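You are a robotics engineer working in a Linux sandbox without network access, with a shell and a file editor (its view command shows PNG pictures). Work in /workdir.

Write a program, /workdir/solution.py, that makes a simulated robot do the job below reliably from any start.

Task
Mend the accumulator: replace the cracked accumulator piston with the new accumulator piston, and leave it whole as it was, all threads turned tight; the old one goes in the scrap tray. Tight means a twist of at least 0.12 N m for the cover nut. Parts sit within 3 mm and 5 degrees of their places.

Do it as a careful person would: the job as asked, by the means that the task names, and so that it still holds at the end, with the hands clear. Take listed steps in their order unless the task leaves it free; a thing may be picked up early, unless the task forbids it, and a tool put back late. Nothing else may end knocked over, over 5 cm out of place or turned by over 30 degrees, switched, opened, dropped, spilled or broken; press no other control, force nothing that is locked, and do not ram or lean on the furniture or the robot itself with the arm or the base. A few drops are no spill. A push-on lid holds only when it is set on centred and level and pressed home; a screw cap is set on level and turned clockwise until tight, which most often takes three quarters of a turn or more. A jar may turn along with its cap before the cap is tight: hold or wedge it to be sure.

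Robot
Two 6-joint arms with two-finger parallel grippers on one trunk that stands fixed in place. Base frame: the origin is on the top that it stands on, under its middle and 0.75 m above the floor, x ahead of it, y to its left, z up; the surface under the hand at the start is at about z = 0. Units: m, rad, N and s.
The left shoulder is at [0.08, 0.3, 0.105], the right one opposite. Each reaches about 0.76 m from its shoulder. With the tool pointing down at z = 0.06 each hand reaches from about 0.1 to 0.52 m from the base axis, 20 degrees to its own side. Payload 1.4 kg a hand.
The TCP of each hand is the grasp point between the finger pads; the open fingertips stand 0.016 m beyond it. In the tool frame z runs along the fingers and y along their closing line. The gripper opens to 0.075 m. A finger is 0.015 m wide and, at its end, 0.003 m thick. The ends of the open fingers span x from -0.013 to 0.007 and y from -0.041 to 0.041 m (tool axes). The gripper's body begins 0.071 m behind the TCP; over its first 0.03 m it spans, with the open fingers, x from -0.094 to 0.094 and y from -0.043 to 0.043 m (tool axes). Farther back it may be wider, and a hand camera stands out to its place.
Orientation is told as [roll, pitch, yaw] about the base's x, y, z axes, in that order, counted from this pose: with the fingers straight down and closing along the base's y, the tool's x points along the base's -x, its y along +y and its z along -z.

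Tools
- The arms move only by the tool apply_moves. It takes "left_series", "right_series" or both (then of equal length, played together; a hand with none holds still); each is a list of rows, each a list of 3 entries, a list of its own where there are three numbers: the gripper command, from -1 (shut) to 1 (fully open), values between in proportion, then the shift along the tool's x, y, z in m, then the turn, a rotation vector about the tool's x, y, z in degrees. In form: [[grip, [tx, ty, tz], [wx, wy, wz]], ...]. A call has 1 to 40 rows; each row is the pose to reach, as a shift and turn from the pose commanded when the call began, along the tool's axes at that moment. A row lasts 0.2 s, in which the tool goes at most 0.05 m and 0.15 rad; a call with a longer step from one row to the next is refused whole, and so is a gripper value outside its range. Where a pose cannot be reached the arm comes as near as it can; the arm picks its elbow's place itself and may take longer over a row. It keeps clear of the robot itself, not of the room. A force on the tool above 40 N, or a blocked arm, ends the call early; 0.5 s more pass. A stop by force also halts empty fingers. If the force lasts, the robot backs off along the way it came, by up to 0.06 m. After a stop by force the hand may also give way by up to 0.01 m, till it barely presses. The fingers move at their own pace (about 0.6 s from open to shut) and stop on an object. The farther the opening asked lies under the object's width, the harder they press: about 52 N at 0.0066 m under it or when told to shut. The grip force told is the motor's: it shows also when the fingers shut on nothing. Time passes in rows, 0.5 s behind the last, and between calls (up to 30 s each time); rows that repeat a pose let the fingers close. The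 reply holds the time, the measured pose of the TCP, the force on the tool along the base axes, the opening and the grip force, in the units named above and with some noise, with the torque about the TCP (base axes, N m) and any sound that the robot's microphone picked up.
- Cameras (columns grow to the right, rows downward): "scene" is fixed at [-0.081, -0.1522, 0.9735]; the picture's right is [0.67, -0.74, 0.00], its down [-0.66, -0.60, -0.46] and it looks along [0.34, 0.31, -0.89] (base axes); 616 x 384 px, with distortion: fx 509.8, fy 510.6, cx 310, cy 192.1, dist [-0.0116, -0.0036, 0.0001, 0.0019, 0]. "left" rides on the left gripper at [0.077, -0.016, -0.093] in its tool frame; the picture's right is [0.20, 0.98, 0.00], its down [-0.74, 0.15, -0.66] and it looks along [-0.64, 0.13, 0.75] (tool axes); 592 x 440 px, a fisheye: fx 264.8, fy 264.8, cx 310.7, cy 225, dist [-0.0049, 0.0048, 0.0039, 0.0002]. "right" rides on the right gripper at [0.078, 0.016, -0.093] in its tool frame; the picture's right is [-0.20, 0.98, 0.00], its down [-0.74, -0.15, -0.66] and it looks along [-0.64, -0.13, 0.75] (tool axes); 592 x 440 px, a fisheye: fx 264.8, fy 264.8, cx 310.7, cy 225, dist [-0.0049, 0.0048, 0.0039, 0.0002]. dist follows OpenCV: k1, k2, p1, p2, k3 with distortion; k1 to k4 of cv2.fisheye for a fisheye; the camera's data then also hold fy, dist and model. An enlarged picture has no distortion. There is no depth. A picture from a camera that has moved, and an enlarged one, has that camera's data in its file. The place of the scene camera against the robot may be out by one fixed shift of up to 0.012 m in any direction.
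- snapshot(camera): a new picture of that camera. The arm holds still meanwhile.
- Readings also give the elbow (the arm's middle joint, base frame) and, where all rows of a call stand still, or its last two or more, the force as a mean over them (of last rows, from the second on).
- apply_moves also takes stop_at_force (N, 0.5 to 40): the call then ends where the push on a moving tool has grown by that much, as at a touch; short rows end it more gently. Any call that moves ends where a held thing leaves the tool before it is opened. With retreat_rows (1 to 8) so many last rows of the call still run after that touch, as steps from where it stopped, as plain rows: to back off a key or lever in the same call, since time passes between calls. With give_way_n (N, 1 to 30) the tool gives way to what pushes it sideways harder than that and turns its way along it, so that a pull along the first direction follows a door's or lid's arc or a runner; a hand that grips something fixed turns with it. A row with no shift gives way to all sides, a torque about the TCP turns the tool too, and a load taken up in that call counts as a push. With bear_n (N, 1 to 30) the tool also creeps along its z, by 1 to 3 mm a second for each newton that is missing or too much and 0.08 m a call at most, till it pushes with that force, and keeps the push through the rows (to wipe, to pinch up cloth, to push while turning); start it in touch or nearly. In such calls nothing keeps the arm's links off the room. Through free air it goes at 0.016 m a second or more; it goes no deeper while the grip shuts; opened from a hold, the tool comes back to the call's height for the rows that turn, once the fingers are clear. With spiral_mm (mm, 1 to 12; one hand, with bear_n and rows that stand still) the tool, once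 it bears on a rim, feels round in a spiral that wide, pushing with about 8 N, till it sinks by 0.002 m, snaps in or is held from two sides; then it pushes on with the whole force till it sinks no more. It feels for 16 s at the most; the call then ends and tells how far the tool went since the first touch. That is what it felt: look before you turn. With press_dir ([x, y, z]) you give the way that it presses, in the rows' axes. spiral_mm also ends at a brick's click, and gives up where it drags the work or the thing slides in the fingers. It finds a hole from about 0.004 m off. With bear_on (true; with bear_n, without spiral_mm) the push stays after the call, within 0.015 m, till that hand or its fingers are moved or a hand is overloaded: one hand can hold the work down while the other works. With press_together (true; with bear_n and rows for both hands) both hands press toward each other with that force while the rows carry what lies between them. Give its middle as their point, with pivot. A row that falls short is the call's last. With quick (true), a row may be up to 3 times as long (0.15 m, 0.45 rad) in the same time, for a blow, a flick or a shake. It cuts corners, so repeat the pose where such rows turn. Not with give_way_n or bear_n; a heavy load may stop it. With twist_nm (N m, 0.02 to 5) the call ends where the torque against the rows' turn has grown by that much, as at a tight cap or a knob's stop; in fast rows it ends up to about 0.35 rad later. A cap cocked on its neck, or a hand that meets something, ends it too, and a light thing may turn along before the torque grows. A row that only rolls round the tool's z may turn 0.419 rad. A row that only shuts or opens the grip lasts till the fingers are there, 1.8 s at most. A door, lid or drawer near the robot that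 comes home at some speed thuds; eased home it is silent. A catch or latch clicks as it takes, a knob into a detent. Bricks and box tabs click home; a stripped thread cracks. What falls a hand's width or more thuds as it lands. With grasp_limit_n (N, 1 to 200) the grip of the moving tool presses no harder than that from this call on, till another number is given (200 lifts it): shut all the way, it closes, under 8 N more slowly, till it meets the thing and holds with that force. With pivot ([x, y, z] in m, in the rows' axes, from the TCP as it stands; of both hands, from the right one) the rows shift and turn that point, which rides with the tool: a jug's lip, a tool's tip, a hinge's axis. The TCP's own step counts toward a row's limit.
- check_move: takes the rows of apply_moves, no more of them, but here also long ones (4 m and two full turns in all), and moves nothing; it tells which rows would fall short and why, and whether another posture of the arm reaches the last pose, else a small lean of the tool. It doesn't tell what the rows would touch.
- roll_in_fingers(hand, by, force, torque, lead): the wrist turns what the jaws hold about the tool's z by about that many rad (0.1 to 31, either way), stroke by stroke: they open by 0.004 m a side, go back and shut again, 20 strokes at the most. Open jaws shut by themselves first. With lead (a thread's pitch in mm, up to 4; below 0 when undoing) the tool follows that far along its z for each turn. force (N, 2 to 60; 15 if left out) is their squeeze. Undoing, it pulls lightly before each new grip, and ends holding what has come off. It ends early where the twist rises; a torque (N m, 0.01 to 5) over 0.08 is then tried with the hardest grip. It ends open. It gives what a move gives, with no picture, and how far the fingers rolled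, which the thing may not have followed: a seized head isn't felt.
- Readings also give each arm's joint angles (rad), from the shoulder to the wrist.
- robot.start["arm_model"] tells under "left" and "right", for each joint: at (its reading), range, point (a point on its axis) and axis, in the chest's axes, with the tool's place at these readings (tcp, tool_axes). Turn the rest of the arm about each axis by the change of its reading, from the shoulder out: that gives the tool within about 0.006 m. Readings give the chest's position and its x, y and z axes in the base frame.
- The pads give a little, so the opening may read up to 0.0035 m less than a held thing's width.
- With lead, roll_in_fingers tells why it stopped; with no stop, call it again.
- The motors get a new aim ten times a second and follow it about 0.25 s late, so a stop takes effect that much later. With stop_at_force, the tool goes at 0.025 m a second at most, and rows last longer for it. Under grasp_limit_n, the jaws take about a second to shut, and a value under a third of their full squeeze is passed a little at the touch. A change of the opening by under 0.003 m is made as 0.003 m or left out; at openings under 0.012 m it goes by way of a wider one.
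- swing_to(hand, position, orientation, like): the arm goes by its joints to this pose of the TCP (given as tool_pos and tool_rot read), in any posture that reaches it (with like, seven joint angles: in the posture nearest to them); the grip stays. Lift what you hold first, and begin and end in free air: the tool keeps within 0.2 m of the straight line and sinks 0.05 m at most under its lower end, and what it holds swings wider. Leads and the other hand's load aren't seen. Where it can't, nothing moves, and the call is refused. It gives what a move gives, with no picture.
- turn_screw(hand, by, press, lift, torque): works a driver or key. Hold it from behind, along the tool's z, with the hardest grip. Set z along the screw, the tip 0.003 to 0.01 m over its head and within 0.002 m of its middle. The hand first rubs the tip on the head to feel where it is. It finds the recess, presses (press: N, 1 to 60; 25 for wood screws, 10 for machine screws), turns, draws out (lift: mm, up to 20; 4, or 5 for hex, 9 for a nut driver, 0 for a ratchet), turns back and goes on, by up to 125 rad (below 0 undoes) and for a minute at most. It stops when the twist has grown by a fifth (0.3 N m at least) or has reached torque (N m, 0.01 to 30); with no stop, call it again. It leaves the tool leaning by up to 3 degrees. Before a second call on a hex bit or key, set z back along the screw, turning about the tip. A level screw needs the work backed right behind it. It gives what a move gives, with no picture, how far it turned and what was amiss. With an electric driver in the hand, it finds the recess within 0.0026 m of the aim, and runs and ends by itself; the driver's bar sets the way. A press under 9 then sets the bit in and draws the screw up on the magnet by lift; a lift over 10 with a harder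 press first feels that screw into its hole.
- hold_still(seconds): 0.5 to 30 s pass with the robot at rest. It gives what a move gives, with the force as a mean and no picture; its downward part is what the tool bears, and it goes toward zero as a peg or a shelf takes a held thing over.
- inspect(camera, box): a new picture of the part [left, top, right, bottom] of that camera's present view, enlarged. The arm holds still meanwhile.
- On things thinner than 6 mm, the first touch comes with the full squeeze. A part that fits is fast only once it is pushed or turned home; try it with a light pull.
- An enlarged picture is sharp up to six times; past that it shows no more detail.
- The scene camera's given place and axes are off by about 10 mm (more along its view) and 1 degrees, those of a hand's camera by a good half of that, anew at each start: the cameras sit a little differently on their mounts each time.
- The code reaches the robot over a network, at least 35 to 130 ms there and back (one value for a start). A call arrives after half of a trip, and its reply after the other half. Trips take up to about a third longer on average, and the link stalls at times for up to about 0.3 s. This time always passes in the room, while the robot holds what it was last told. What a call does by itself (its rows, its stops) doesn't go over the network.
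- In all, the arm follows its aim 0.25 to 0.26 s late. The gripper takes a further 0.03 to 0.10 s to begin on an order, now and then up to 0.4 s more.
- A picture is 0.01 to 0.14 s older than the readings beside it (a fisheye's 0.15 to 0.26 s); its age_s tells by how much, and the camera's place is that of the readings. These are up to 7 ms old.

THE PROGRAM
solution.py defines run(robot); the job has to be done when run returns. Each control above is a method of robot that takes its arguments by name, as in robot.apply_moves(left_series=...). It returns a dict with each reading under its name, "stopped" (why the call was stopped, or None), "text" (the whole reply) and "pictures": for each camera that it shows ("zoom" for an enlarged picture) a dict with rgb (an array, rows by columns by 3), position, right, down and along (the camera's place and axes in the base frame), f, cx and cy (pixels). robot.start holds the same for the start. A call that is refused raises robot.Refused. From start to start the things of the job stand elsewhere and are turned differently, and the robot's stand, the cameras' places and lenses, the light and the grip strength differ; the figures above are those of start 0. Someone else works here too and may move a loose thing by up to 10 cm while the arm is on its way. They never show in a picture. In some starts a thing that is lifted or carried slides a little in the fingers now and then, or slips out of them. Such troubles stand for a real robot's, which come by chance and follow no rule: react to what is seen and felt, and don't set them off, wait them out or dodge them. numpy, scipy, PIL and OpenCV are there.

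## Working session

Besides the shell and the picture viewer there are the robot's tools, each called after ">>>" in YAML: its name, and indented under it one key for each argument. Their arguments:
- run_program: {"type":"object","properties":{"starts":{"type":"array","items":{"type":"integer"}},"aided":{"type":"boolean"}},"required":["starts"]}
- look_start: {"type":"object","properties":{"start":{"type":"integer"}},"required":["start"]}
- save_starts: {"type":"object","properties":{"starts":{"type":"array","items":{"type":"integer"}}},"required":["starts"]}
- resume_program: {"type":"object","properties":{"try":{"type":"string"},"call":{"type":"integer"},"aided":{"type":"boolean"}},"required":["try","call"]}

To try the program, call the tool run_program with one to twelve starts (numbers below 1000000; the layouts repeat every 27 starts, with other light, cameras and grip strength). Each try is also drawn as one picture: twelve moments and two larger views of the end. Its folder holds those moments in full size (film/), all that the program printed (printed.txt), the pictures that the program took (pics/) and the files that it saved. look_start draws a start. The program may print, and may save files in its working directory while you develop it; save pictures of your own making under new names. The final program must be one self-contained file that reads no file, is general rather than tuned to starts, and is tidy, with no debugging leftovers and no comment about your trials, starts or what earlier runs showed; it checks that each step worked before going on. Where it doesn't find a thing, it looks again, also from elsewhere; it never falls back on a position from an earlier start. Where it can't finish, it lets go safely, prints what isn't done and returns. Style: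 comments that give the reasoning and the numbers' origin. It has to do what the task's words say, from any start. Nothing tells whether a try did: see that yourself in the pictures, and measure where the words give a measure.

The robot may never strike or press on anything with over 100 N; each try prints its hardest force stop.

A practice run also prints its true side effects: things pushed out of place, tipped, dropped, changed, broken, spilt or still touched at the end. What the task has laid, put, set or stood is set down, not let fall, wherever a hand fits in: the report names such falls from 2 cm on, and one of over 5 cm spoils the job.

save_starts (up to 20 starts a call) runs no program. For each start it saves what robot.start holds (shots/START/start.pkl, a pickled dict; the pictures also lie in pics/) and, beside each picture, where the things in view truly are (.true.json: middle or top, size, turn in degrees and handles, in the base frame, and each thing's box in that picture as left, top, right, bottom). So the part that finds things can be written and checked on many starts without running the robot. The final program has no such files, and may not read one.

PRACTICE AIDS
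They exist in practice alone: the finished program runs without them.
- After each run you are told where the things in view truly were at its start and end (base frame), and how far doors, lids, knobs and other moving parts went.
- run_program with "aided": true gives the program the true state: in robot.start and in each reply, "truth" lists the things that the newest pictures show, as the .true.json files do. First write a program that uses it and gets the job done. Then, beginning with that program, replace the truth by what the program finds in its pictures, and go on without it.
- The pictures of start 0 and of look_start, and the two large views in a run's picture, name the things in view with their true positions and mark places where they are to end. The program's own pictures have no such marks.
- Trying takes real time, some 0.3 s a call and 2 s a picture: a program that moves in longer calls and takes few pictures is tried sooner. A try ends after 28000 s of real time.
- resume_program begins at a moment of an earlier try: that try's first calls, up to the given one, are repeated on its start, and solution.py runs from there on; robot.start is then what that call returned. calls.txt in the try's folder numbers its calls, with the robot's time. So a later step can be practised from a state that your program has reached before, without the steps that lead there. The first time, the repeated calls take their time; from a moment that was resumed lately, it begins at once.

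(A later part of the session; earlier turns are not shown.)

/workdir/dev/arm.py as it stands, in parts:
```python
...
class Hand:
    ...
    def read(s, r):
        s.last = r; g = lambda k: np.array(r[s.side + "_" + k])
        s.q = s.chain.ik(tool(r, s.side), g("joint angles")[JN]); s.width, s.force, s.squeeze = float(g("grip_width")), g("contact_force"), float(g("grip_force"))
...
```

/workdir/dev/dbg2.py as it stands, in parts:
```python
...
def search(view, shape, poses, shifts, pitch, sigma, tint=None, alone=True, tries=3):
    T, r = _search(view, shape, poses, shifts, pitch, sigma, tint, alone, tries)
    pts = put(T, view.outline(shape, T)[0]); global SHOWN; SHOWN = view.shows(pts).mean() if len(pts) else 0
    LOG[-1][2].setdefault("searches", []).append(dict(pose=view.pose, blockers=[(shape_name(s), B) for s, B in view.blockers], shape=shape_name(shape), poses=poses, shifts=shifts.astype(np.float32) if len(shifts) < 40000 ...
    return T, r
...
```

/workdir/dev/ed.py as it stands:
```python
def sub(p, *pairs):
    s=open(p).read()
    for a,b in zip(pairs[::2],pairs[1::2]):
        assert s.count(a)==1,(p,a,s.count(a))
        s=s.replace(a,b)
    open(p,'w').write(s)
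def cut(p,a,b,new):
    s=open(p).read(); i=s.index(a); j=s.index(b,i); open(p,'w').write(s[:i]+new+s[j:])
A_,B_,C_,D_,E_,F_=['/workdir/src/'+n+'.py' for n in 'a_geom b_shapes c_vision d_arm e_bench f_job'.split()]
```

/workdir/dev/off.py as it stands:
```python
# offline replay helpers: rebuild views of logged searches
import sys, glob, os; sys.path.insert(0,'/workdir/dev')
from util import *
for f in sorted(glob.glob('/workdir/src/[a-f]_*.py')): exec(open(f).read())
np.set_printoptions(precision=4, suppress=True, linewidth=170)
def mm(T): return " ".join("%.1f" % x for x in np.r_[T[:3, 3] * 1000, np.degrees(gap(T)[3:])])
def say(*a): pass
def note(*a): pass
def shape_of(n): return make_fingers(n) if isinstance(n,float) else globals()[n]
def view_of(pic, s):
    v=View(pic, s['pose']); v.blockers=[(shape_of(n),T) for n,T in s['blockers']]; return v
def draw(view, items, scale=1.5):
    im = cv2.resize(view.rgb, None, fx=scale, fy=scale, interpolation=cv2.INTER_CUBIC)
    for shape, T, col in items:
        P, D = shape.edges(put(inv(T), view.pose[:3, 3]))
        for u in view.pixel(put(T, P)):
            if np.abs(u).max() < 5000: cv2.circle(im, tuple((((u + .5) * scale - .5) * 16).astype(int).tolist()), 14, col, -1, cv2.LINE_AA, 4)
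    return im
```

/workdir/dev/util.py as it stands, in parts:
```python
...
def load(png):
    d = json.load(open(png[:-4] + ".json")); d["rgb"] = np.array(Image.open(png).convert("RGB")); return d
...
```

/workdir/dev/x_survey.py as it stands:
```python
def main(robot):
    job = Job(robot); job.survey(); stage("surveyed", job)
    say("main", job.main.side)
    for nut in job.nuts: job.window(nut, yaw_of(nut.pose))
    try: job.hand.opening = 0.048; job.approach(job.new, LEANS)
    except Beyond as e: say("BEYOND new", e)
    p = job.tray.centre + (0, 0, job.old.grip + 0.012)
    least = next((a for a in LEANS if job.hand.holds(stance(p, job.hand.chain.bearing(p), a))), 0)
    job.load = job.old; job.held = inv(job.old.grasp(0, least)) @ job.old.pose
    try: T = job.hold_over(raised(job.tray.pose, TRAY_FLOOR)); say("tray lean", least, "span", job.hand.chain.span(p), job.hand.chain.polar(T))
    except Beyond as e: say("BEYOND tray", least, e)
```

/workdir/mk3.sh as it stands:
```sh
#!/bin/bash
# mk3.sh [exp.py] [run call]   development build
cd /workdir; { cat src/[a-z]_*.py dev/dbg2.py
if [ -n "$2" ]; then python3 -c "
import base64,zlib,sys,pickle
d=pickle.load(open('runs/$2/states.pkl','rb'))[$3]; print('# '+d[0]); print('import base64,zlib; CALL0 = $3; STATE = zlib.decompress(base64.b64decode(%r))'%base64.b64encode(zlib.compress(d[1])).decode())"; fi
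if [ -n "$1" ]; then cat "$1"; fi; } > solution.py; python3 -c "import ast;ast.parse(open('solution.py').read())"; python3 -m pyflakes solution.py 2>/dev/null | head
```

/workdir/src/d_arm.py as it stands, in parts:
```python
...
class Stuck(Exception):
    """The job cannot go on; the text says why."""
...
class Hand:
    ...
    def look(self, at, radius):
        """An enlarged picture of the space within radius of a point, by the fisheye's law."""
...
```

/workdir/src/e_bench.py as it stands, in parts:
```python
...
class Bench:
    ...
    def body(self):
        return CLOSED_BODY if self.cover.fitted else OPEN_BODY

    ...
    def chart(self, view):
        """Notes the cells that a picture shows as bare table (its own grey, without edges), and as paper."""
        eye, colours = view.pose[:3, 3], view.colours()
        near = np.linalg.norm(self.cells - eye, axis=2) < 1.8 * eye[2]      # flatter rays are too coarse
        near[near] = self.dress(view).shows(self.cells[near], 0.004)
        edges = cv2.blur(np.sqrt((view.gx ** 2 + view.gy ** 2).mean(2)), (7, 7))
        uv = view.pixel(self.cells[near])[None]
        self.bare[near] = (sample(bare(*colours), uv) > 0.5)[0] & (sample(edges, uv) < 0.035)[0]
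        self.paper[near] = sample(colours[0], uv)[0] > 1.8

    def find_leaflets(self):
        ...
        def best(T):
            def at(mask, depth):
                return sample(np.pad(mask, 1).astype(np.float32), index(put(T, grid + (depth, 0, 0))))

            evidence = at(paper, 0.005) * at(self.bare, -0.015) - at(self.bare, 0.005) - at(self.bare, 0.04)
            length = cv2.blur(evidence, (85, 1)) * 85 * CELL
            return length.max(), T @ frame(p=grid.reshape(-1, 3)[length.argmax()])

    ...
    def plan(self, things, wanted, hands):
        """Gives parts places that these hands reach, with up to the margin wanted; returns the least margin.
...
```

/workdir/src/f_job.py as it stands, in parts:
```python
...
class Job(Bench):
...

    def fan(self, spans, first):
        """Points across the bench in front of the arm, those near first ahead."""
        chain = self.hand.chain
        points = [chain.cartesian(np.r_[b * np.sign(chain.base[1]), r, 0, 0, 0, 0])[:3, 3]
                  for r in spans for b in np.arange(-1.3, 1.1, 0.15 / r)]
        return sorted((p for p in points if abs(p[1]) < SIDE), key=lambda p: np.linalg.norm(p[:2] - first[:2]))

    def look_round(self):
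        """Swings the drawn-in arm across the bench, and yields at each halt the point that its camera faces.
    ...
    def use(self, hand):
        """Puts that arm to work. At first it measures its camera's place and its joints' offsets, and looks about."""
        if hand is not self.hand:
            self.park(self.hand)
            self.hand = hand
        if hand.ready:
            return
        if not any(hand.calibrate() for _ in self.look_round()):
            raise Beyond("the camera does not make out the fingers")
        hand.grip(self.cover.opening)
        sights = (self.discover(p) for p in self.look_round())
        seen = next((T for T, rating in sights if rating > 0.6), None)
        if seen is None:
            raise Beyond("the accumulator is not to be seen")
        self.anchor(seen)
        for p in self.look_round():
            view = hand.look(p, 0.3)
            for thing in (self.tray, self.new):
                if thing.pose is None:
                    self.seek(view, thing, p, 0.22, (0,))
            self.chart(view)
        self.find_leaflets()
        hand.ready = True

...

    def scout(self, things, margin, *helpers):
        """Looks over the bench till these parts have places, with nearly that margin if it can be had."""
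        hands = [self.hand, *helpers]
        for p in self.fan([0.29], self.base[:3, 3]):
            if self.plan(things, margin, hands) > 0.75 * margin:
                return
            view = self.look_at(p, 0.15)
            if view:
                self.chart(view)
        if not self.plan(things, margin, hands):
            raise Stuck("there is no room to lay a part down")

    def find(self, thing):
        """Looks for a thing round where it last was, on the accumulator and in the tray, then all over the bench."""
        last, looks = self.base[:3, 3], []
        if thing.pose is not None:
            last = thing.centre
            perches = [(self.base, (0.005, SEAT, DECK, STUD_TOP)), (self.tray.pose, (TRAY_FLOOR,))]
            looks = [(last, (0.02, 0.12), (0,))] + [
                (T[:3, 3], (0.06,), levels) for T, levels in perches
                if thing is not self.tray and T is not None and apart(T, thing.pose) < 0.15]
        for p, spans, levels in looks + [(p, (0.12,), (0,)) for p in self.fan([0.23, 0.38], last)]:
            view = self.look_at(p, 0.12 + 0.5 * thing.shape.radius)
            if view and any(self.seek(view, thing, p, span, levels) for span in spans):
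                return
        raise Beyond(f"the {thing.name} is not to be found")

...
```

```bash
cd /workdir; for s in 36 38 46 35; do echo == $s; grep -v "true\|leeway" runs/034_start$s/trace.txt | cut -c1-150; done; python3 dev/chart.py 034_start{36,38,46,35}
```

```text
== 36
12 calibrate 0.96 3.9 3.6 -9.9 0.5 0.1 -0.0
16       discover 0.26/0.98 233.1 553.1 6.7 1.8 -0.1 -99.8
20       discover 0.28/0.68 497.6 474.0 -20.2 -3.2 5.5 -70.9
24       discover 0.24/0.64 439.7 77.3 25.0 0.4 4.1 -165.6
28       discover 0.75/1.00 182.0 12.7 -10.8 1.7 2.5 -46.3
29    offsets [ 0.    -0.009 -0.003 -0.032 -0.02   0.003  0.018 -0.004 -0.   ] 192.4 -2.7 0.0 0.0 0.0 -46.2
32       spot scrap tray 220 0.25/0.66 141.0 533.0 -0.8 0.2 -0.1 -13.1
32       spot new piston 220 0.21/1.00 230.5 513.3 1.2 -0.0 0.0 0.0
35       spot scrap tray 220 0.15/0.35 138.9 509.4 -0.2 -0.0 0.0 -46.1
35       spot new piston 220 0.13/0.95 245.0 563.2 0.6 -0.0 0.1 0.0
38       spot scrap tray 220 0.16/0.94 326.4 15.5 0.2 0.1 -0.0 8.0
38       spot new piston 220 0.15/0.46 136.3 231.7 -0.5 -0.1 -0.1 0.0
41       spot scrap tray 220 0.61/0.87 325.0 -60.0 -1.5 1.0 -0.2 -17.3
41       spot new piston 220 0.32/0.78 507.1 -36.9 -1.7 -0.1 -0.2 -0.0
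44       spot new piston 220 0.80/1.00 152.9 -158.9 0.2 -0.1 -0.1 0.0
47 leaflet 0.10 571.7 438.0 0.0 0.0 0.0 40.1
47 leaflet 0.03 231.1 787.1 0.0 0.0 0.0 5.7
49       sight 0.68/0.87 5.2 0.0 3.7 -0.5 -0.2 -0.1
49 plan 0.035 [[255.0, 155.0], [380.0, 185.0], [335.0, 255.0], [300.0, 320.0], [400.0, 290.0]]
49 == surveyed t 141.3
49 main left
50    window [-103.  180.   -1.]
51    window [-109.  180.   -2.]
52    window [-92. 180.  -1.]
53    approach -0 lean 0.12
54 tray lean 0.12 span 0.4471880445832111 [-0.9361  0.4455  0.0454  0.     -0.12    0.    ]
== 38
11 calibrate 0.99 -6.6 -2.1 7.7 -0.3 -0.0 0.1
15       discover 0.36/1.00 421.6 283.8 -16.1 1.6 0.6 22.3
19       discover 0.43/0.87 388.0 257.6 -9.1 2.2 -0.6 131.0
23       discover 0.79/1.00 247.9 75.8 -1.3 -0.5 -2.8 0.4
24    offsets [-0.     0.007 -0.005  0.052  0.003 -0.    -0.021  0.006  0.   ] 226.0 80.3 0.0 0.0 0.0 0.2
27       spot scrap tray 220 0.11/0.24 543.9 441.5 0.2 0.0 0.1 19.3
27       spot new piston 220 0.25/1.00 404.6 248.9 1.0 -0.0 0.3 0.0
30       spot scrap tray 220 0.13/0.46 577.0 260.4 -0.1 -0.0 0.0 -85.1
30       spot new piston 220 0.22/0.88 366.0 292.5 -0.0 0.1 -0.0 0.0
33       spot scrap tray 220 0.16/0.76 245.8 91.6 -0.9 0.1 0.2 -1.1
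33       spot new piston 220 0.27/1.00 412.9 276.7 -0.8 -0.1 -0.1 -0.0
36       spot scrap tray 220 0.93/0.91 172.1 -69.6 -2.4 0.6 -0.8 64.3
36       spot new piston 220 0.92/1.00 99.6 98.6 -2.1 0.2 0.0 -0.0
42 leaflet 0.38 389.0 97.5 0.0 0.0 0.0 10.3
42 leaflet 0.02 -119.0 -340.9 0.0 0.0 0.0 -49.3
44       sight 0.67/0.91 -1.7 -1.1 1.1 -0.0 -0.1 0.2
44 plan 0.030 [[280.0, 405.0], [265.0, 220.0], [410.0, 405.0], [240.0, 285.0], [315.0, -45.0]]
44 == surveyed t 122.2
44 main left
45    window [-74. 180.   0.]
46    window [-74. 180.  -6.]
47    window [-109.  180.    9.]
48    approach 0 lean 0.00
49 tray lean 0.0 span 0.3866293791486103 [-1.2757  0.3863  0.0446 -0.      0.      0.    ]
== 46
11 calibrate 0.97 -2.9 1.5 -0.1 0.6 0.2 -0.1
15       discover 0.31/0.63 378.9 587.1 -6.9 -0.0 -1.6 91.0
19       discover 0.40/1.00 436.7 195.9 -20.8 -0.7 -0.2 -111.3
23       discover 0.40/0.78 452.6 199.9 28.4 -5.0 -9.3 -90.6
27       discover 0.77/1.00 242.7 -22.8 0.7 -0.5 -0.5 1.2
28    offsets [-0.     0.001 -0.003  0.019  0.002 -0.    -0.006  0.005 -0.   ] 238.0 -18.6 0.0 0.0 0.0 1.4
31       spot scrap tray 220 0.08/0.52 537.5 430.8 -1.9 0.2 0.3 -63.2
31       spot new piston 220 0.24/0.65 393.1 611.1 -1.6 0.1 -0.1 0.0
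34       spot scrap tray 220 0.14/0.19 531.9 560.2 0.0 0.0 0.0 26.7
34       spot new piston 220 0.25/1.00 483.2 190.9 0.4 -0.1 0.1 0.0
37       spot scrap tray 220 0.09/0.52 511.8 116.8 0.9 0.3 0.2 -57.7
37       spot new piston 220 0.31/1.00 482.6 228.7 0.3 -0.3 -0.0 -0.0
40       spot scrap tray 220 0.23/0.55 283.8 -85.1 1.7 -0.2 -0.4 -60.6
40       spot new piston 220 0.74/0.73 116.1 -50.3 -1.7 -0.1 0.3 -0.0
43       spot scrap tray 220 0.36/0.46 321.5 -161.1 -1.0 0.0 0.1 -84.6
46       spot scrap tray 220 0.60/0.72 326.7 -203.8 -1.8 -0.3 -0.0 90.1
46 leaflet 0.26 432.6 35.7 0.0 0.0 0.0 4.6
46 leaflet 0.03 -45.1 -361.3 0.0 0.0 0.0 -29.8
56 calibrate 0.97 2.1 3.0 -9.6 -0.1 -0.3 -0.7
60       discover 0.33/1.00 226.9 -596.9 -19.4 4.2 0.8 5.4
64       discover 0.37/0.71 511.9 -467.2 -16.6 -0.4 3.8 1.2
68       discover 0.38/0.53 435.3 -141.3 -27.3 -2.2 -0.1 7.3
72       discover 0.63/0.97 234.5 -38.8 -12.1 -3.5 0.6 2.0
73    offsets [ 0.    -0.015  0.003 -0.029 -0.038  0.021  0.    -0.     0.   ] 238.0 -18.6 0.0 0.0 0.0 1.4
91 leaflet 0.26 432.6 35.7 0.0 0.0 0.0 4.6
91 leaflet 0.10 482.7 -618.8 0.0 0.0 0.0 -1.1
91 leaflet 0.04 355.0 -780.0 0.0 0.0 0.0 0.0
93       sight 0.70/0.91 2.8 2.1 4.5 0.7 -0.1 0.2
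93 plan 0.021 [[180.0, -165.0], [390.0, -330.0], [270.0, -330.0], [460.0, -300.0], [330.0, -320.0]]
96 plan 0.021 [[180.0, -165.0], [390.0, -330.0], [270.0, -330.0], [455.0, -295.0], [330.0, -320.0]]
99 plan 0.021 [[180.0, -165.0], [390.0, -330.0], [270.0, -330.0], [455.0, -295.0], [330.0, -320.0]]
102 plan 0.023 [[180.0, -165.0], [390.0, -330.0], [265.0, -330.0], [455.0, -280.0], [325.0, -325.0]]
105 plan 0.025 [[180.0, -165.0], [385.0, -330.0], [300.0, -325.0], [450.0, -290.0], [235.0, -350.0]]
105 == surveyed t 229.9
105 main right
106    window [-109.  180.    1.]
107    window [-74. 180. -11.]
108    window [-109.  180.    7.]
109    approach -0 lean 0.00
110 tray lean 0.0 span 0.2833879793312839 [ 0.3468  0.2834  0.0452 -0.      0.     -0.    ]
== 35
11 calibrate 0.97 1.5 -4.6 1.5 0.1 -0.0 -0.6
15       discover 0.42/1.00 385.9 321.0 -23.4 1.9 -3.0 -129.7
19       discover 0.37/0.87 362.2 305.0 6.9 4.0 0.4 -127.0
23       discover 0.40/0.81 390.8 153.4 -8.7 0.7 0.6 4.2
27       discover 0.76/1.00 193.4 22.7 -0.9 -1.1 -0.1 3.0
28    offsets [ 0.    -0.001 -0.007  0.022  0.014 -0.002 -0.003  0.008 -0.   ] 190.6 31.2 0.0 0.0 0.0 3.0
31       spot scrap tray 220 0.09/0.52 509.5 421.8 -0.4 0.1 -0.1 -10.2
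31       spot new piston 220 0.28/1.00 411.0 330.5 -0.2 -0.2 -0.3 -0.0
34       spot scrap tray 220 0.10/0.37 519.7 531.8 -0.5 0.1 0.0 -28.9
34       spot new piston 220 0.33/1.00 423.9 365.1 0.6 -0.2 -0.2 0.0
37       spot scrap tray 220 0.14/0.42 182.4 30.2 0.7 0.3 0.0 93.1
37       spot new piston 220 0.32/0.95 391.7 196.2 -0.2 -0.0 -0.1 0.0
40       spot scrap tray 220 0.22/0.61 183.9 -84.9 0.5 0.3 -0.0 20.2
40       spot new piston 220 0.87/0.90 86.9 142.4 -2.3 0.3 0.0 -0.0
43       spot scrap tray 220 0.99/1.00 117.1 -141.3 -3.5 1.0 -0.3 13.9
46 leaflet 0.37 337.4 172.1 0.0 0.0 0.0 -5.7
46 leaflet 0.04 557.7 -184.5 0.0 0.0 0.0 60.7
48       sight 0.69/0.91 -7.6 1.9 1.9 0.2 -0.4 -0.1
48 plan 0.023 [[250.0, 445.0], [245.0, 155.0], [255.0, 220.0], [265.0, 315.0], [180.0, 165.0]]
51 plan 0.023 [[250.0, 445.0], [245.0, 155.0], [255.0, 220.0], [265.0, 315.0], [180.0, 165.0]]
54 plan 0.023 [[250.0, 445.0], [245.0, 155.0], [255.0, 220.0], [265.0, 315.0], [180.0, 165.0]]
57 plan 0.023 [[250.0, 445.0], [245.0, 155.0], [255.0, 220.0], [265.0, 315.0], [180.0, 165.0]]
60 plan 0.023 [[250.0, 445.0], [245.0, 155.0], [255.0, 220.0], [265.0, 315.0], [180.0, 165.0]]
60 == surveyed t 163.8
60 main left
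61    window [-74. 180. -13.]
62    window [-109.  180.    3.]
63    window [-103.  180.    3.]
65    approach 30 lean 0.00
66 tray lean 0.12 span 0.44550625999076104 [-1.4419  0.4436  0.0434 -0.     -0.12   -0.    ]
```

View /workdir/v/chart.png

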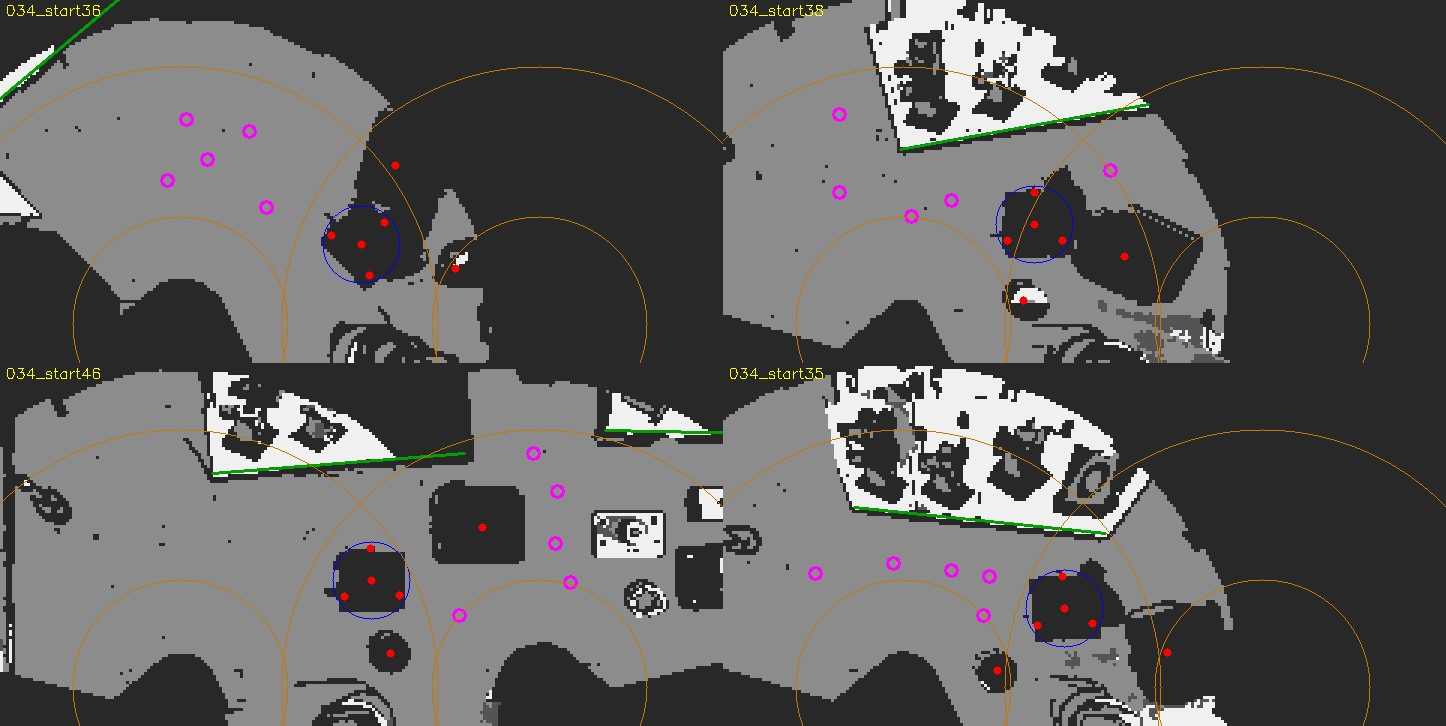

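```bash
cd /workdir; python3 - <<'EOF'
exec(open('/workdir/dev/ed.py').read())
cut(F_, "    def scout(self", "    def find(self", '''    def scout(self, things, margin, *helpers):
        """Gives parts places to be laid on; where the chart shows no room, it is drawn anew."""
        hands = [self.hand, *helpers]
        if not self.plan(things, margin, hands):
            for p in self.look_round():
                self.chart(self.hand.look(p, 0.3))
            if not self.plan(things, margin, hands):
                raise Stuck("there is no room to lay a part down")

''')
sub(F_, '''    def fan(self, spans, first):
        """Points across the bench in front of the arm, those near first ahead."""''','''    def fan(self, first):
        """Points across the bench in front of the arm, 0.15 m apart, those near first ahead."""''',
"for r in spans for b in", "for r in (0.23, 0.38) for b in", "self.fan([0.23, 0.38], last)", "self.fan(last)")
sub(E_, "< 1.8 * eye[2] ", "< 2.2 * eye[2] ", "at(self.bare, -0.015)", "at(self.bare, -0.025)")
sub(F_, "        seen = next((T for T, rating in sights if rating > 0.6), None)\n", "        seen = next((T for T, rating in sights if rating > 0.6), None)\n")
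import pickle
for s in (36,38,46,35):
    L=pickle.load(open(f'runs/034_start{s}/log.pkl','rb'))
    print(s,[round(float(x['rating']),2) for l in L for x in l[2].get('searches',[]) if x['shape']=='CLOSED_BODY'])
EOF
./mk3.sh dev/x_survey.py
```

```text
36 [0.26, 0.18, 0.28, 0.22, 0.24, 0.17, 0.75, 0.74, 0.68]
38 [0.36, 0.22, 0.43, 0.27, 0.79, 0.79, 0.67]
46 [0.31, 0.23, 0.4, 0.3, 0.4, 0.3, 0.77, 0.75, 0.33, 0.24, 0.37, 0.33, 0.38, 0.33, 0.63, 0.68, 0.7]
35 [0.42, 0.26, 0.37, 0.21, 0.4, 0.28, 0.76, 0.75, 0.69]
```

>>> run_program:
  starts: [63,37,41,32,43,47,53,54]
  aided: true

```text
start 63: the program ran to its end; ended at 142 s after 53 calls; force stops 0; side effects: none; picture: runs/035_start63/film.png
truly, at the start (base frame, m): new accumulator piston middle [0.149, -0.16, 0.022], turned -38.0 degrees; accumulator cover middle [0.197, -0.013, 0.067], turned -135.0 degrees; cover nut middle [0.225, -0.041, 0.065], turned -135.0 degrees; cover nut middle [0.201, 0.048, 0.065], turned -135.0 degrees; cover nut middle [0.136, -0.017, 0.065], turned -135.0 degrees; scrap tray top [0.322, -0.06, 0.004], turned 164.0 degrees; leaflet middle [0.426, -0.238, 0.133], turned -135.0 degrees; inner rotor middle [0.647, 0.272, 0.028], turned -137.0 degrees; scrap tray middle [0.322, -0.06, 0.014], turned 164.0 degrees
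truly, at the end (base frame, m): new accumulator piston middle [0.149, -0.16, 0.022], turned -38.0 degrees; accumulator cover middle [0.197, -0.013, 0.067], turned -135.0 degrees; cover nut middle [0.225, -0.041, 0.065], turned -135.0 degrees; cover nut middle [0.201, 0.048, 0.065], turned -135.0 degrees; cover nut middle [0.136, -0.017, 0.065], turned -135.0 degrees; scrap tray middle [0.322, -0.06, 0.014], turned 164.0 degrees; leaflet middle [0.426, -0.238, 0.133], turned -135.0 degrees; leaflet middle [-0.004, -0.66, 0.133], turned -135.0 degrees; pump cover middle [-0.064, -0.361, 0.012], turned -135.0 degrees

start 37: the program ran to its end; ended at 211 s after 100 calls; force stops 0; side effects: none; picture: runs/035_start37/film.png
truly, at the start (base frame, m): new accumulator piston middle [0.195, 0.111, 0.022], turned 32.0 degrees; accumulator cover middle [0.298, -0.02, 0.067], turned -90.0 degrees; cover nut middle [0.338, -0.02, 0.065], turned -90.0 degrees; cover nut middle [0.258, 0.026, 0.065], turned -90.0 degrees; cover nut middle [0.259, -0.066, 0.065], turned -90.0 degrees; scrap tray top [0.412, 0.027, 0.004], turned 164.0 degrees; pump cover middle [0.36, -0.45, 0.012], turned -90.0 degrees; inner rotor middle [0.415, 0.5, 0.028], turned -92.0 degrees; outer rotor middle [0.25, -0.475, 0.006], turned -90.0 degrees; scrap tray middle [0.412, 0.027, 0.014], turned 164.0 degrees; leaflet middle [0.616, -0.044, 0.133], turned -89.0 degrees; pump body middle [0.285, -0.62, 0.018], turned -90.0 degrees; pump dowel middle [0.405, -0.655, 0.017], turned -90.0 degrees; leaflet middle [0.614, -0.62, 0.133], turned -90.0 degrees; pump dowel middle [0.405, -0.695, 0.017], turned -90.0 degrees
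truly, at the end (base frame, m): new accumulator piston middle [0.195, 0.111, 0.022], turned 32.0 degrees; accumulator cover middle [0.298, -0.02, 0.067], turned -90.0 degrees; cover nut middle [0.338, -0.02, 0.065], turned -90.0 degrees; cover nut middle [0.258, 0.026, 0.065], turned -90.0 degrees; cover nut middle [0.259, -0.066, 0.065], turned -90.0 degrees; scrap tray top [0.412, 0.027, 0.004], turned 164.0 degrees; scrap tray middle [0.412, 0.027, 0.014], turned 164.0 degrees; inner rotor middle [0.415, 0.5, 0.028], turned -92.0 degrees; leaflet middle [0.616, -0.044, 0.133], turned -89.0 degrees

start 41: the program ran to its end; ended at 144 s after 54 calls; force stops 0; side effects: none; picture: runs/035_start41/film.png
truly, at the start (base frame, m): new accumulator piston middle [0.125, -0.01, 0.022], turned 149.0 degrees; accumulator cover middle [0.298, 0.03, 0.067], turned -90.0 degrees; cover nut middle [0.338, 0.03, 0.065], turned -90.0 degrees; cover nut middle [0.258, 0.076, 0.065], turned -90.0 degrees; cover nut middle [0.259, -0.016, 0.065], turned -90.0 degrees; scrap tray top [0.332, -0.112, 0.004], turned 47.0 degrees; pump cover middle [0.36, -0.4, 0.012], turned -90.0 degrees; scrap tray middle [0.332, -0.112, 0.014], turned 47.0 degrees; outer rotor middle [0.25, -0.425, 0.006], turned -90.0 degrees; inner rotor middle [0.415, 0.55, 0.028], turned -92.0 degrees; pump body middle [0.285, -0.57, 0.018], turned -90.0 degrees; leaflet middle [0.565, 0.019, 0.133], turned -97.0 degrees; pump dowel middle [0.405, -0.605, 0.017], turned -90.0 degrees; leaflet middle [0.614, -0.57, 0.133], turned -90.0 degrees; pump dowel middle [0.405, -0.645, 0.017], turned -90.0 degrees; pump screw middle [0.405, -0.685, 0.014], turned -90.0 degrees
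truly, at the end (base frame, m): new accumulator piston middle [0.125, -0.01, 0.022], turned 149.0 degrees; accumulator cover middle [0.298, 0.03, 0.067], turned -90.0 degrees; cover nut middle [0.338, 0.03, 0.065], turned -90.0 degrees; cover nut middle [0.258, 0.076, 0.065], turned -90.0 degrees; cover nut middle [0.259, -0.016, 0.065], turned -90.0 degrees; scrap tray top [0.332, -0.112, 0.004], turned 47.0 degrees; scrap tray middle [0.332, -0.112, 0.014], turned 47.0 degrees; outer rotor middle [0.25, -0.425, 0.006], turned -90.0 degrees; pump cover middle [0.36, -0.4, 0.012], turned -90.0 degrees; pump body middle [0.285, -0.57, 0.018], turned -90.0 degrees; leaflet middle [0.565, 0.019, 0.133], turned -97.0 degrees; pump dowel middle [0.405, -0.605, 0.017], turned -90.0 degrees; pump dowel middle [0.405, -0.645, 0.017], turned -90.0 degrees; pump screw middle [0.405, -0.685, 0.014], turned -90.0 degrees; pump screw middle [0.405, -0.725, 0.014], turned -90.0 degrees; leaflet middle [0.614, -0.57, 0.133], turned -90.0 degrees

start 32: the program ran to its end; ended at 126 s after 80 calls; force stops 0; side effects: none; picture: runs/035_start32/film.png
truly, at the start (base frame, m): new accumulator piston middle [0.213, 0.318, 0.022], turned 35.0 degrees; accumulator cover middle [0.198, 0.18, 0.067], turned -90.0 degrees; cover nut middle [0.238, 0.18, 0.065], turned -90.0 degrees; cover nut middle [0.158, 0.226, 0.065], turned -90.0 degrees; cover nut middle [0.159, 0.134, 0.065], turned -90.0 degrees; scrap tray top [0.27, 0.0, 0.004], turned -90.0 degrees; leaflet middle [0.514, -0.42, 0.133], turned -90.0 degrees; pump cover middle [0.26, -0.25, 0.012], turned -90.0 degrees; leaflet middle [0.456, 0.179, 0.133], turned -90.0 degrees; pump dowel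 middle [0.305, -0.455, 0.017], turned -90.0 degrees; pump dowel middle [0.305, -0.495, 0.017], turned -90.0 degrees; pump body middle [0.185, -0.42, 0.018], turned -90.0 degrees; outer rotor middle [0.15, -0.275, 0.006], turned -90.0 degrees; pump screw middle [0.305, -0.535, 0.014], turned -90.0 degrees; pump screw middle [0.305, -0.575, 0.014], turned -90.0 degrees; scrap tray middle [0.27, 0.0, 0.014], turned -90.0 degrees
truly, at the end (base frame, m): new accumulator piston middle [0.213, 0.318, 0.022], turned 35.0 degrees; accumulator cover middle [0.198, 0.18, 0.067], turned -90.0 degrees; cover nut middle [0.238, 0.18, 0.065], turned -90.0 degrees; cover nut middle [0.158, 0.226, 0.065], turned -90.0 degrees; cover nut middle [0.159, 0.134, 0.065], turned -90.0 degrees; scrap tray top [0.27, 0.0, 0.004], turned -90.0 degrees; pump body middle [0.185, -0.42, 0.018], turned -90.0 degrees; scrap tray middle [0.27, 0.0, 0.014], turned -90.0 degrees; pump dowel middle [0.305, -0.455, 0.017], turned -90.0 degrees; pump dowel middle [0.305, -0.495, 0.017], turned -90.0 degrees; leaflet middle [0.456, 0.179, 0.133], turned -90.0 degrees; pump screw middle [0.305, -0.535, 0.014], turned -90.0 degrees; outer rotor middle [0.15, -0.275, 0.006], turned -90.0 degrees; pump cover middle [0.26, -0.25, 0.012], turned -90.0 degrees; pump screw middle [0.305, -0.575, 0.014], turned -90.0 degrees; leaflet middle [0.514, -0.42, 0.133], turned -90.0 degrees

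start 43: the program ran to its end; ended at 116 s after 49 calls; force stops 0; side effects: none; picture: runs/035_start43/film.png
truly, at the start (base frame, m): new accumulator piston middle [0.194, 0.072, 0.022], turned -153.0 degrees; accumulator cover middle [0.248, 0.18, 0.067], turned -90.0 degrees; cover nut middle [0.288, 0.18, 0.065], turned -90.0 degrees; cover nut middle [0.208, 0.226, 0.065], turned -90.0 degrees; cover nut middle [0.209, 0.134, 0.065], turned -90.0 degrees; scrap tray top [0.366, 0.223, 0.004], turned -70.0 degrees; scrap tray middle [0.366, 0.223, 0.014], turned -70.0 degrees; pump cover middle [0.31, -0.25, 0.012], turned -90.0 degrees; leaflet middle [0.562, 0.242, 0.133], turned -91.0 degrees; pump dowel middle [0.355, -0.455, 0.017], turned -90.0 degrees; leaflet middle [0.564, -0.42, 0.133], turned -90.0 degrees; outer rotor middle [0.2, -0.275, 0.006], turned -90.0 degrees; pump dowel middle [0.355, -0.495, 0.017], turned -90.0 degrees; pump body middle [0.235, -0.42, 0.018], turned -90.0 degrees; pump screw middle [0.355, -0.535, 0.014], turned -90.0 degrees; pump screw middle [0.355, -0.575, 0.014], turned -90.0 degrees
truly, at the end (base frame, m): new accumulator piston middle [0.194, 0.072, 0.022], turned -153.0 degrees; accumulator cover middle [0.248, 0.18, 0.067], turned -90.0 degrees; cover nut middle [0.288, 0.18, 0.065], turned -90.0 degrees; cover nut middle [0.208, 0.226, 0.065], turned -90.0 degrees; cover nut middle [0.209, 0.134, 0.065], turned -90.0 degrees; scrap tray top [0.366, 0.223, 0.004], turned -70.0 degrees; scrap tray middle [0.366, 0.223, 0.014], turned -70.0 degrees; pump body middle [0.235, -0.42, 0.018], turned -90.0 degrees; outer rotor middle [0.2, -0.275, 0.006], turned -90.0 degrees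; pump dowel middle [0.355, -0.455, 0.017], turned -90.0 degrees; pump dowel middle [0.355, -0.495, 0.017], turned -90.0 degrees; pump cover middle [0.31, -0.25, 0.012], turned -90.0 degrees; pump screw middle [0.355, -0.535, 0.014], turned -90.0 degrees; pump screw middle [0.355, -0.575, 0.014], turned -90.0 degrees; cross screwdriver middle [0.24, -0.645, 0.015], turned -110.0 degrees; leaflet middle [0.562, 0.242, 0.133], turned -91.0 degrees

start 47: the program ran to its end; ended at 103 s after 46 calls; force stops 0; side effects: none; picture: runs/035_start47/film.png
truly, at the start (base frame, m): new accumulator piston middle [0.213, -0.033, 0.022], turned -52.0 degrees; accumulator cover middle [0.298, 0.18, 0.067], turned -90.0 degrees; cover nut middle [0.338, 0.18, 0.065], turned -90.0 degrees; cover nut middle [0.258, 0.226, 0.065], turned -90.0 degrees; cover nut middle [0.259, 0.134, 0.065], turned -90.0 degrees; scrap tray top [0.418, 0.163, 0.004], turned -23.0 degrees; pump cover middle [0.36, -0.25, 0.012], turned -90.0 degrees; scrap tray middle [0.418, 0.163, 0.014], turned -23.0 degrees; outer rotor middle [0.25, -0.275, 0.006], turned -90.0 degrees; pump dowel middle [0.405, -0.455, 0.017], turned -90.0 degrees; pump body middle [0.285, -0.42, 0.018], turned -90.0 degrees; pump dowel middle [0.405, -0.495, 0.017], turned -90.0 degrees; leaflet middle [0.614, 0.18, 0.133], turned -90.0 degrees; leaflet middle [0.614, -0.42, 0.133], turned -90.0 degrees; pump screw middle [0.405, -0.535, 0.014], turned -90.0 degrees; pump screw middle [0.405, -0.575, 0.014], turned -90.0 degrees
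truly, at the end (base frame, m): new accumulator piston middle [0.213, -0.033, 0.022], turned -52.0 degrees; accumulator cover middle [0.298, 0.18, 0.067], turned -90.0 degrees; cover nut middle [0.338, 0.18, 0.065], turned -90.0 degrees; cover nut middle [0.258, 0.226, 0.065], turned -90.0 degrees; cover nut middle [0.259, 0.134, 0.065], turned -90.0 degrees; scrap tray top [0.418, 0.163, 0.004], turned -23.0 degrees; scrap tray middle [0.418, 0.163, 0.014], turned -23.0 degrees; pump body middle [0.285, -0.42, 0.018], turned -90.0 degrees; outer rotor middle [0.25, -0.275, 0.006], turned -90.0 degrees; pump dowel middle [0.405, -0.455, 0.017], turned -90.0 degrees; pump dowel middle [0.405, -0.495, 0.017], turned -90.0 degrees; pump cover middle [0.36, -0.25, 0.012], turned -90.0 degrees; pump screw middle [0.405, -0.535, 0.014], turned -90.0 degrees; cross screwdriver middle [0.29, -0.645, 0.015], turned -110.0 degrees; leaflet middle [0.614, 0.18, 0.133], turned -90.0 degrees; leaflet middle [0.614, -0.42, 0.133], turned -90.0 degrees

start 53: the program ran to its end; ended at 127 s after 50 calls; force stops 0; side effects: none; picture: runs/035_start53/film.png
truly, at the start (base frame, m): new accumulator piston middle [0.367, 0.151, 0.022], turned 77.0 degrees; accumulator cover middle [0.248, 0.08, 0.067], turned -90.0 degrees; cover nut middle [0.288, 0.08, 0.065], turned -90.0 degrees; cover nut middle [0.208, 0.126, 0.065], turned -90.0 degrees; cover nut middle [0.209, 0.034, 0.065], turned -90.0 degrees; scrap tray top [0.32, -0.1, 0.004], turned -90.0 degrees; pump cover middle [0.31, -0.35, 0.012], turned -90.0 degrees; leaflet middle [0.555, 0.137, 0.133], turned -92.0 degrees; scrap tray middle [0.32, -0.1, 0.014], turned -90.0 degrees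; outer rotor middle [0.2, -0.375, 0.006], turned -90.0 degrees; leaflet middle [0.564, -0.52, 0.133], turned -90.0 degrees; pump dowel middle [0.355, -0.555, 0.017], turned -90.0 degrees; pump body middle [0.235, -0.52, 0.018], turned -90.0 degrees; pump dowel middle [0.355, -0.595, 0.017], turned -90.0 degrees; inner rotor middle [0.365, 0.6, 0.028], turned -92.0 degrees; pump screw middle [0.355, -0.635, 0.014], turned -90.0 degrees
truly, at the end (base frame, m): new accumulator piston middle [0.367, 0.151, 0.022], turned 77.0 degrees; accumulator cover middle [0.248, 0.08, 0.067], turned -90.0 degrees; cover nut middle [0.288, 0.08, 0.065], turned -90.0 degrees; cover nut middle [0.208, 0.126, 0.065], turned -90.0 degrees; cover nut middle [0.209, 0.034, 0.065], turned -90.0 degrees; scrap tray top [0.32, -0.1, 0.004], turned -90.0 degrees; outer rotor middle [0.2, -0.375, 0.006], turned -90.0 degrees; pump cover middle [0.31, -0.35, 0.012], turned -90.0 degrees; pump body middle [0.235, -0.52, 0.018], turned -90.0 degrees; scrap tray middle [0.32, -0.1, 0.014], turned -90.0 degrees; pump dowel middle [0.355, -0.555, 0.017], turned -90.0 degrees; pump dowel middle [0.355, -0.595, 0.017], turned -90.0 degrees; leaflet middle [0.555, 0.137, 0.133], turned -92.0 degrees; leaflet middle [0.564, -0.52, 0.133], turned -90.0 degrees; cross screwdriver middle [0.24, -0.745, 0.015], turned -110.0 degrees

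start 54: the program ran to its end; ended at 125 s after 49 calls; force stops 0; side effects: none; picture: runs/035_start54/film.png
truly, at the start (base frame, m): new accumulator piston middle [0.131, 0.0, 0.022], turned -3.0 degrees; accumulator cover middle [0.248, 0.13, 0.067], turned -90.0 degrees; cover nut middle [0.288, 0.13, 0.065], turned -90.0 degrees; cover nut middle [0.208, 0.176, 0.065], turned -90.0 degrees; cover nut middle [0.209, 0.084, 0.065], turned -90.0 degrees; scrap tray top [0.258, -0.073, 0.004], turned -5.0 degrees; pump cover middle [0.31, -0.3, 0.012], turned -90.0 degrees; leaflet middle [0.526, 0.196, 0.133], turned -92.0 degrees; outer rotor middle [0.2, -0.325, 0.006], turned -90.0 degrees; pump dowel middle [0.355, -0.505, 0.017], turned -90.0 degrees; leaflet middle [0.564, -0.47, 0.133], turned -90.0 degrees; pump body middle [0.235, -0.47, 0.018], turned -90.0 degrees; pump dowel middle [0.355, -0.545, 0.017], turned -90.0 degrees; scrap tray middle [0.258, -0.073, 0.014], turned -5.0 degrees; pump screw middle [0.355, -0.585, 0.014], turned -90.0 degrees; pump screw middle [0.355, -0.625, 0.014], turned -90.0 degrees
truly, at the end (base frame, m): new accumulator piston middle [0.131, 0.0, 0.022], turned -3.0 degrees; accumulator cover middle [0.248, 0.13, 0.067], turned -90.0 degrees; cover nut middle [0.288, 0.13, 0.065], turned -90.0 degrees; cover nut middle [0.208, 0.176, 0.065], turned -90.0 degrees; cover nut middle [0.209, 0.084, 0.065], turned -90.0 degrees; scrap tray top [0.258, -0.073, 0.004], turned -5.0 degrees; pump body middle [0.235, -0.47, 0.018], turned -90.0 degrees; outer rotor middle [0.2, -0.325, 0.006], turned -90.0 degrees; pump cover middle [0.31, -0.3, 0.012], turned -90.0 degrees; scrap tray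 middle [0.258, -0.073, 0.014], turned -5.0 degrees; pump dowel middle [0.355, -0.505, 0.017], turned -90.0 degrees; pump dowel middle [0.355, -0.545, 0.017], turned -90.0 degrees; leaflet middle [0.526, 0.196, 0.133], turned -92.0 degrees; cross screwdriver middle [0.24, -0.695, 0.015], turned -110.0 degrees; leaflet middle [0.564, -0.47, 0.133], turned -90.0 degrees
```

```bash
cd /workdir; cat > dev/surv.py <<'EOF'
import sys,re,pickle
for run in sys.argv[1:]:
    t=open(f'/workdir/runs/{run}/trace.txt').read().split('\n'); L=pickle.load(open(f'/workdir/runs/{run}/log.pkl','rb'))
    R=[round(float(x['rating']),2) for l in L for x in l[2].get('searches',[]) if x['shape']=='CLOSED_BODY' and x['sigma'][0]==0.01][1::2]
    g=lambda k:[' '.join(l.split()[1:]) for l in t if k in l and 'true' not in l]
    best=lambda k:[' '.join(l.split()[5:8]) for l in t if k in l and float(l.split()[5][:4])>0.45]
    print('==',run,'cal',[x.split()[1] for x in g('calibrate')],'disc',R,'tray',best('spot scrap tray 220'),'new',best('spot new piston 220'))
    print('  ',*[' '.join(x.split()[1:4]+x.split()[-1:])+';' for x in g('leaflet ')], '|', *g('sight')[:1], '|', *[x[:10] for x in g('plan')[:1]], *g('BEYOND'), *g('Error'), *[x[:30] for x in g('tray lean')])
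EOF
python3 dev/surv.py 035_start{63,37,41,32,43,47,53,54}; python3 dev/chart.py 035_start{63,37,41,32,43,47}
```

```text
== 035_start63 cal ['0.97'] disc [0.19, 0.18, 0.29, 0.69] tray ['0.65/0.88 324.5 -59.3'] new ['0.79/1.00 153.7 -153.0']
   0.17 591.3 434.9 39.0; 0.17 378.7 -181.5 -45.8; 0.03 246.0 798.2 4.6; | sight 0.64/0.86 6.4 0.3 3.9 -0.1 -0.5 -0.2 | plan 0.035 tray lean 0.12 span 0.44654796
== 035_start37 cal ['0.99', '0.99'] disc [0.25, 0.22, 0.25, 0.71, 0.3, 0.29, 0.26, 0.67] tray ['0.83/0.87 410.2 35.6'] new ['0.85/1.00 197.3 116.0']
   0.17 534.1 -49.7 -1.1; 0.01 28.6 -538.9 -17.2; 0.16 520.0 -630.0 0.0; 0.12 533.0 -54.4 -2.3; 0.03 409.7 -793.0 5.7; | sight 0.73/0.94 -6.6 1.4 -0.7 -0.1 -0.2 0.1 | plan 0.035 tray lean 0.24 span 0.48509351
== 035_start41 cal ['0.99'] disc [0.26, 0.34, 0.39, 0.68] tray ['0.59/0.65 324.7 -115.4'] new ['0.88/1.00 113.6 -11.7']
   0.36 474.1 32.8 -5.7; 0.01 601.3 -380.1 37.8; | sight 0.67/0.92 -4.3 -4.8 0.4 -0.4 -0.2 -0.0 | plan 0.035 tray lean 0.24 span 0.49274054
== 035_start32 cal ['0.99'] disc [0.24, 0.36, 0.91] tray ['0.66/0.88 280.4 28.6'] new ['0.88/1.00 214.5 321.3']
   0.36 365.0 190.8 4.6; 0.13 631.3 -154.4 61.9; 0.11 250.0 -420.0 0.0; 0.03 -130.6 -315.8 -60.7; | sight 0.65/0.93 -7.4 1.6 0.5 0.2 0.1 -0.3 | plan 0.008 tray lean 0.0 span 0.349696823
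== 035_start43 cal ['0.97'] disc [0.28, 0.37, 0.83] tray ['0.67/0.77 347.8 234.5'] new ['0.86/0.97 185.8 81.7']
   0.20 483.3 221.1 -4.6; 0.09 265.0 -440.0 0.0; 0.05 718.7 555.3 -63.0; | sight 0.60/0.85 4.9 -2.9 -0.3 -0.5 0.5 0.3 | plan 0.032 tray lean 0.0 span 0.295225639
== 035_start47 cal ['0.99'] disc [0.33, 0.79] tray ['0.88/0.89 413.8 160.8'] new ['0.79/1.00 206.7 -33.0']
   0.30 520.0 170.0 0.0; 0.03 279.8 -493.0 17.2; | sight 0.71/0.92 -1.1 -0.6 -0.2 -0.3 0.4 -0.1 | plan 0.035 tray lean 0.0 span 0.380323941
== 035_start53 cal ['0.99'] disc [0.28, 0.27, 0.74] tray ['0.65/0.78 318.9 -88.6'] new ['0.80/1.00 367.8 160.0']
   0.41 465.0 140.0 0.0; 0.04 728.2 470.4 -63.0; | sight 0.67/0.94 -7.1 -0.9 1.2 0.3 -0.2 -0.2 | plan 0.035 tray lean 0.24 span 0.46732870
== 035_start54 cal ['0.98'] disc [0.3, 0.36, 0.81] tray ['0.96/1.00 253.6 -72.6'] new ['0.84/1.00 127.8 3.1']
   0.37 441.8 191.8 -3.4; 0.09 705.4 526.2 -63.0; 0.06 275.0 -480.0 0.0; | sight 0.69/0.90 0.7 -2.7 -0.5 0.0 0.2 -0.0 | plan 0.023 tray lean 0.0 span 0.420344700
```

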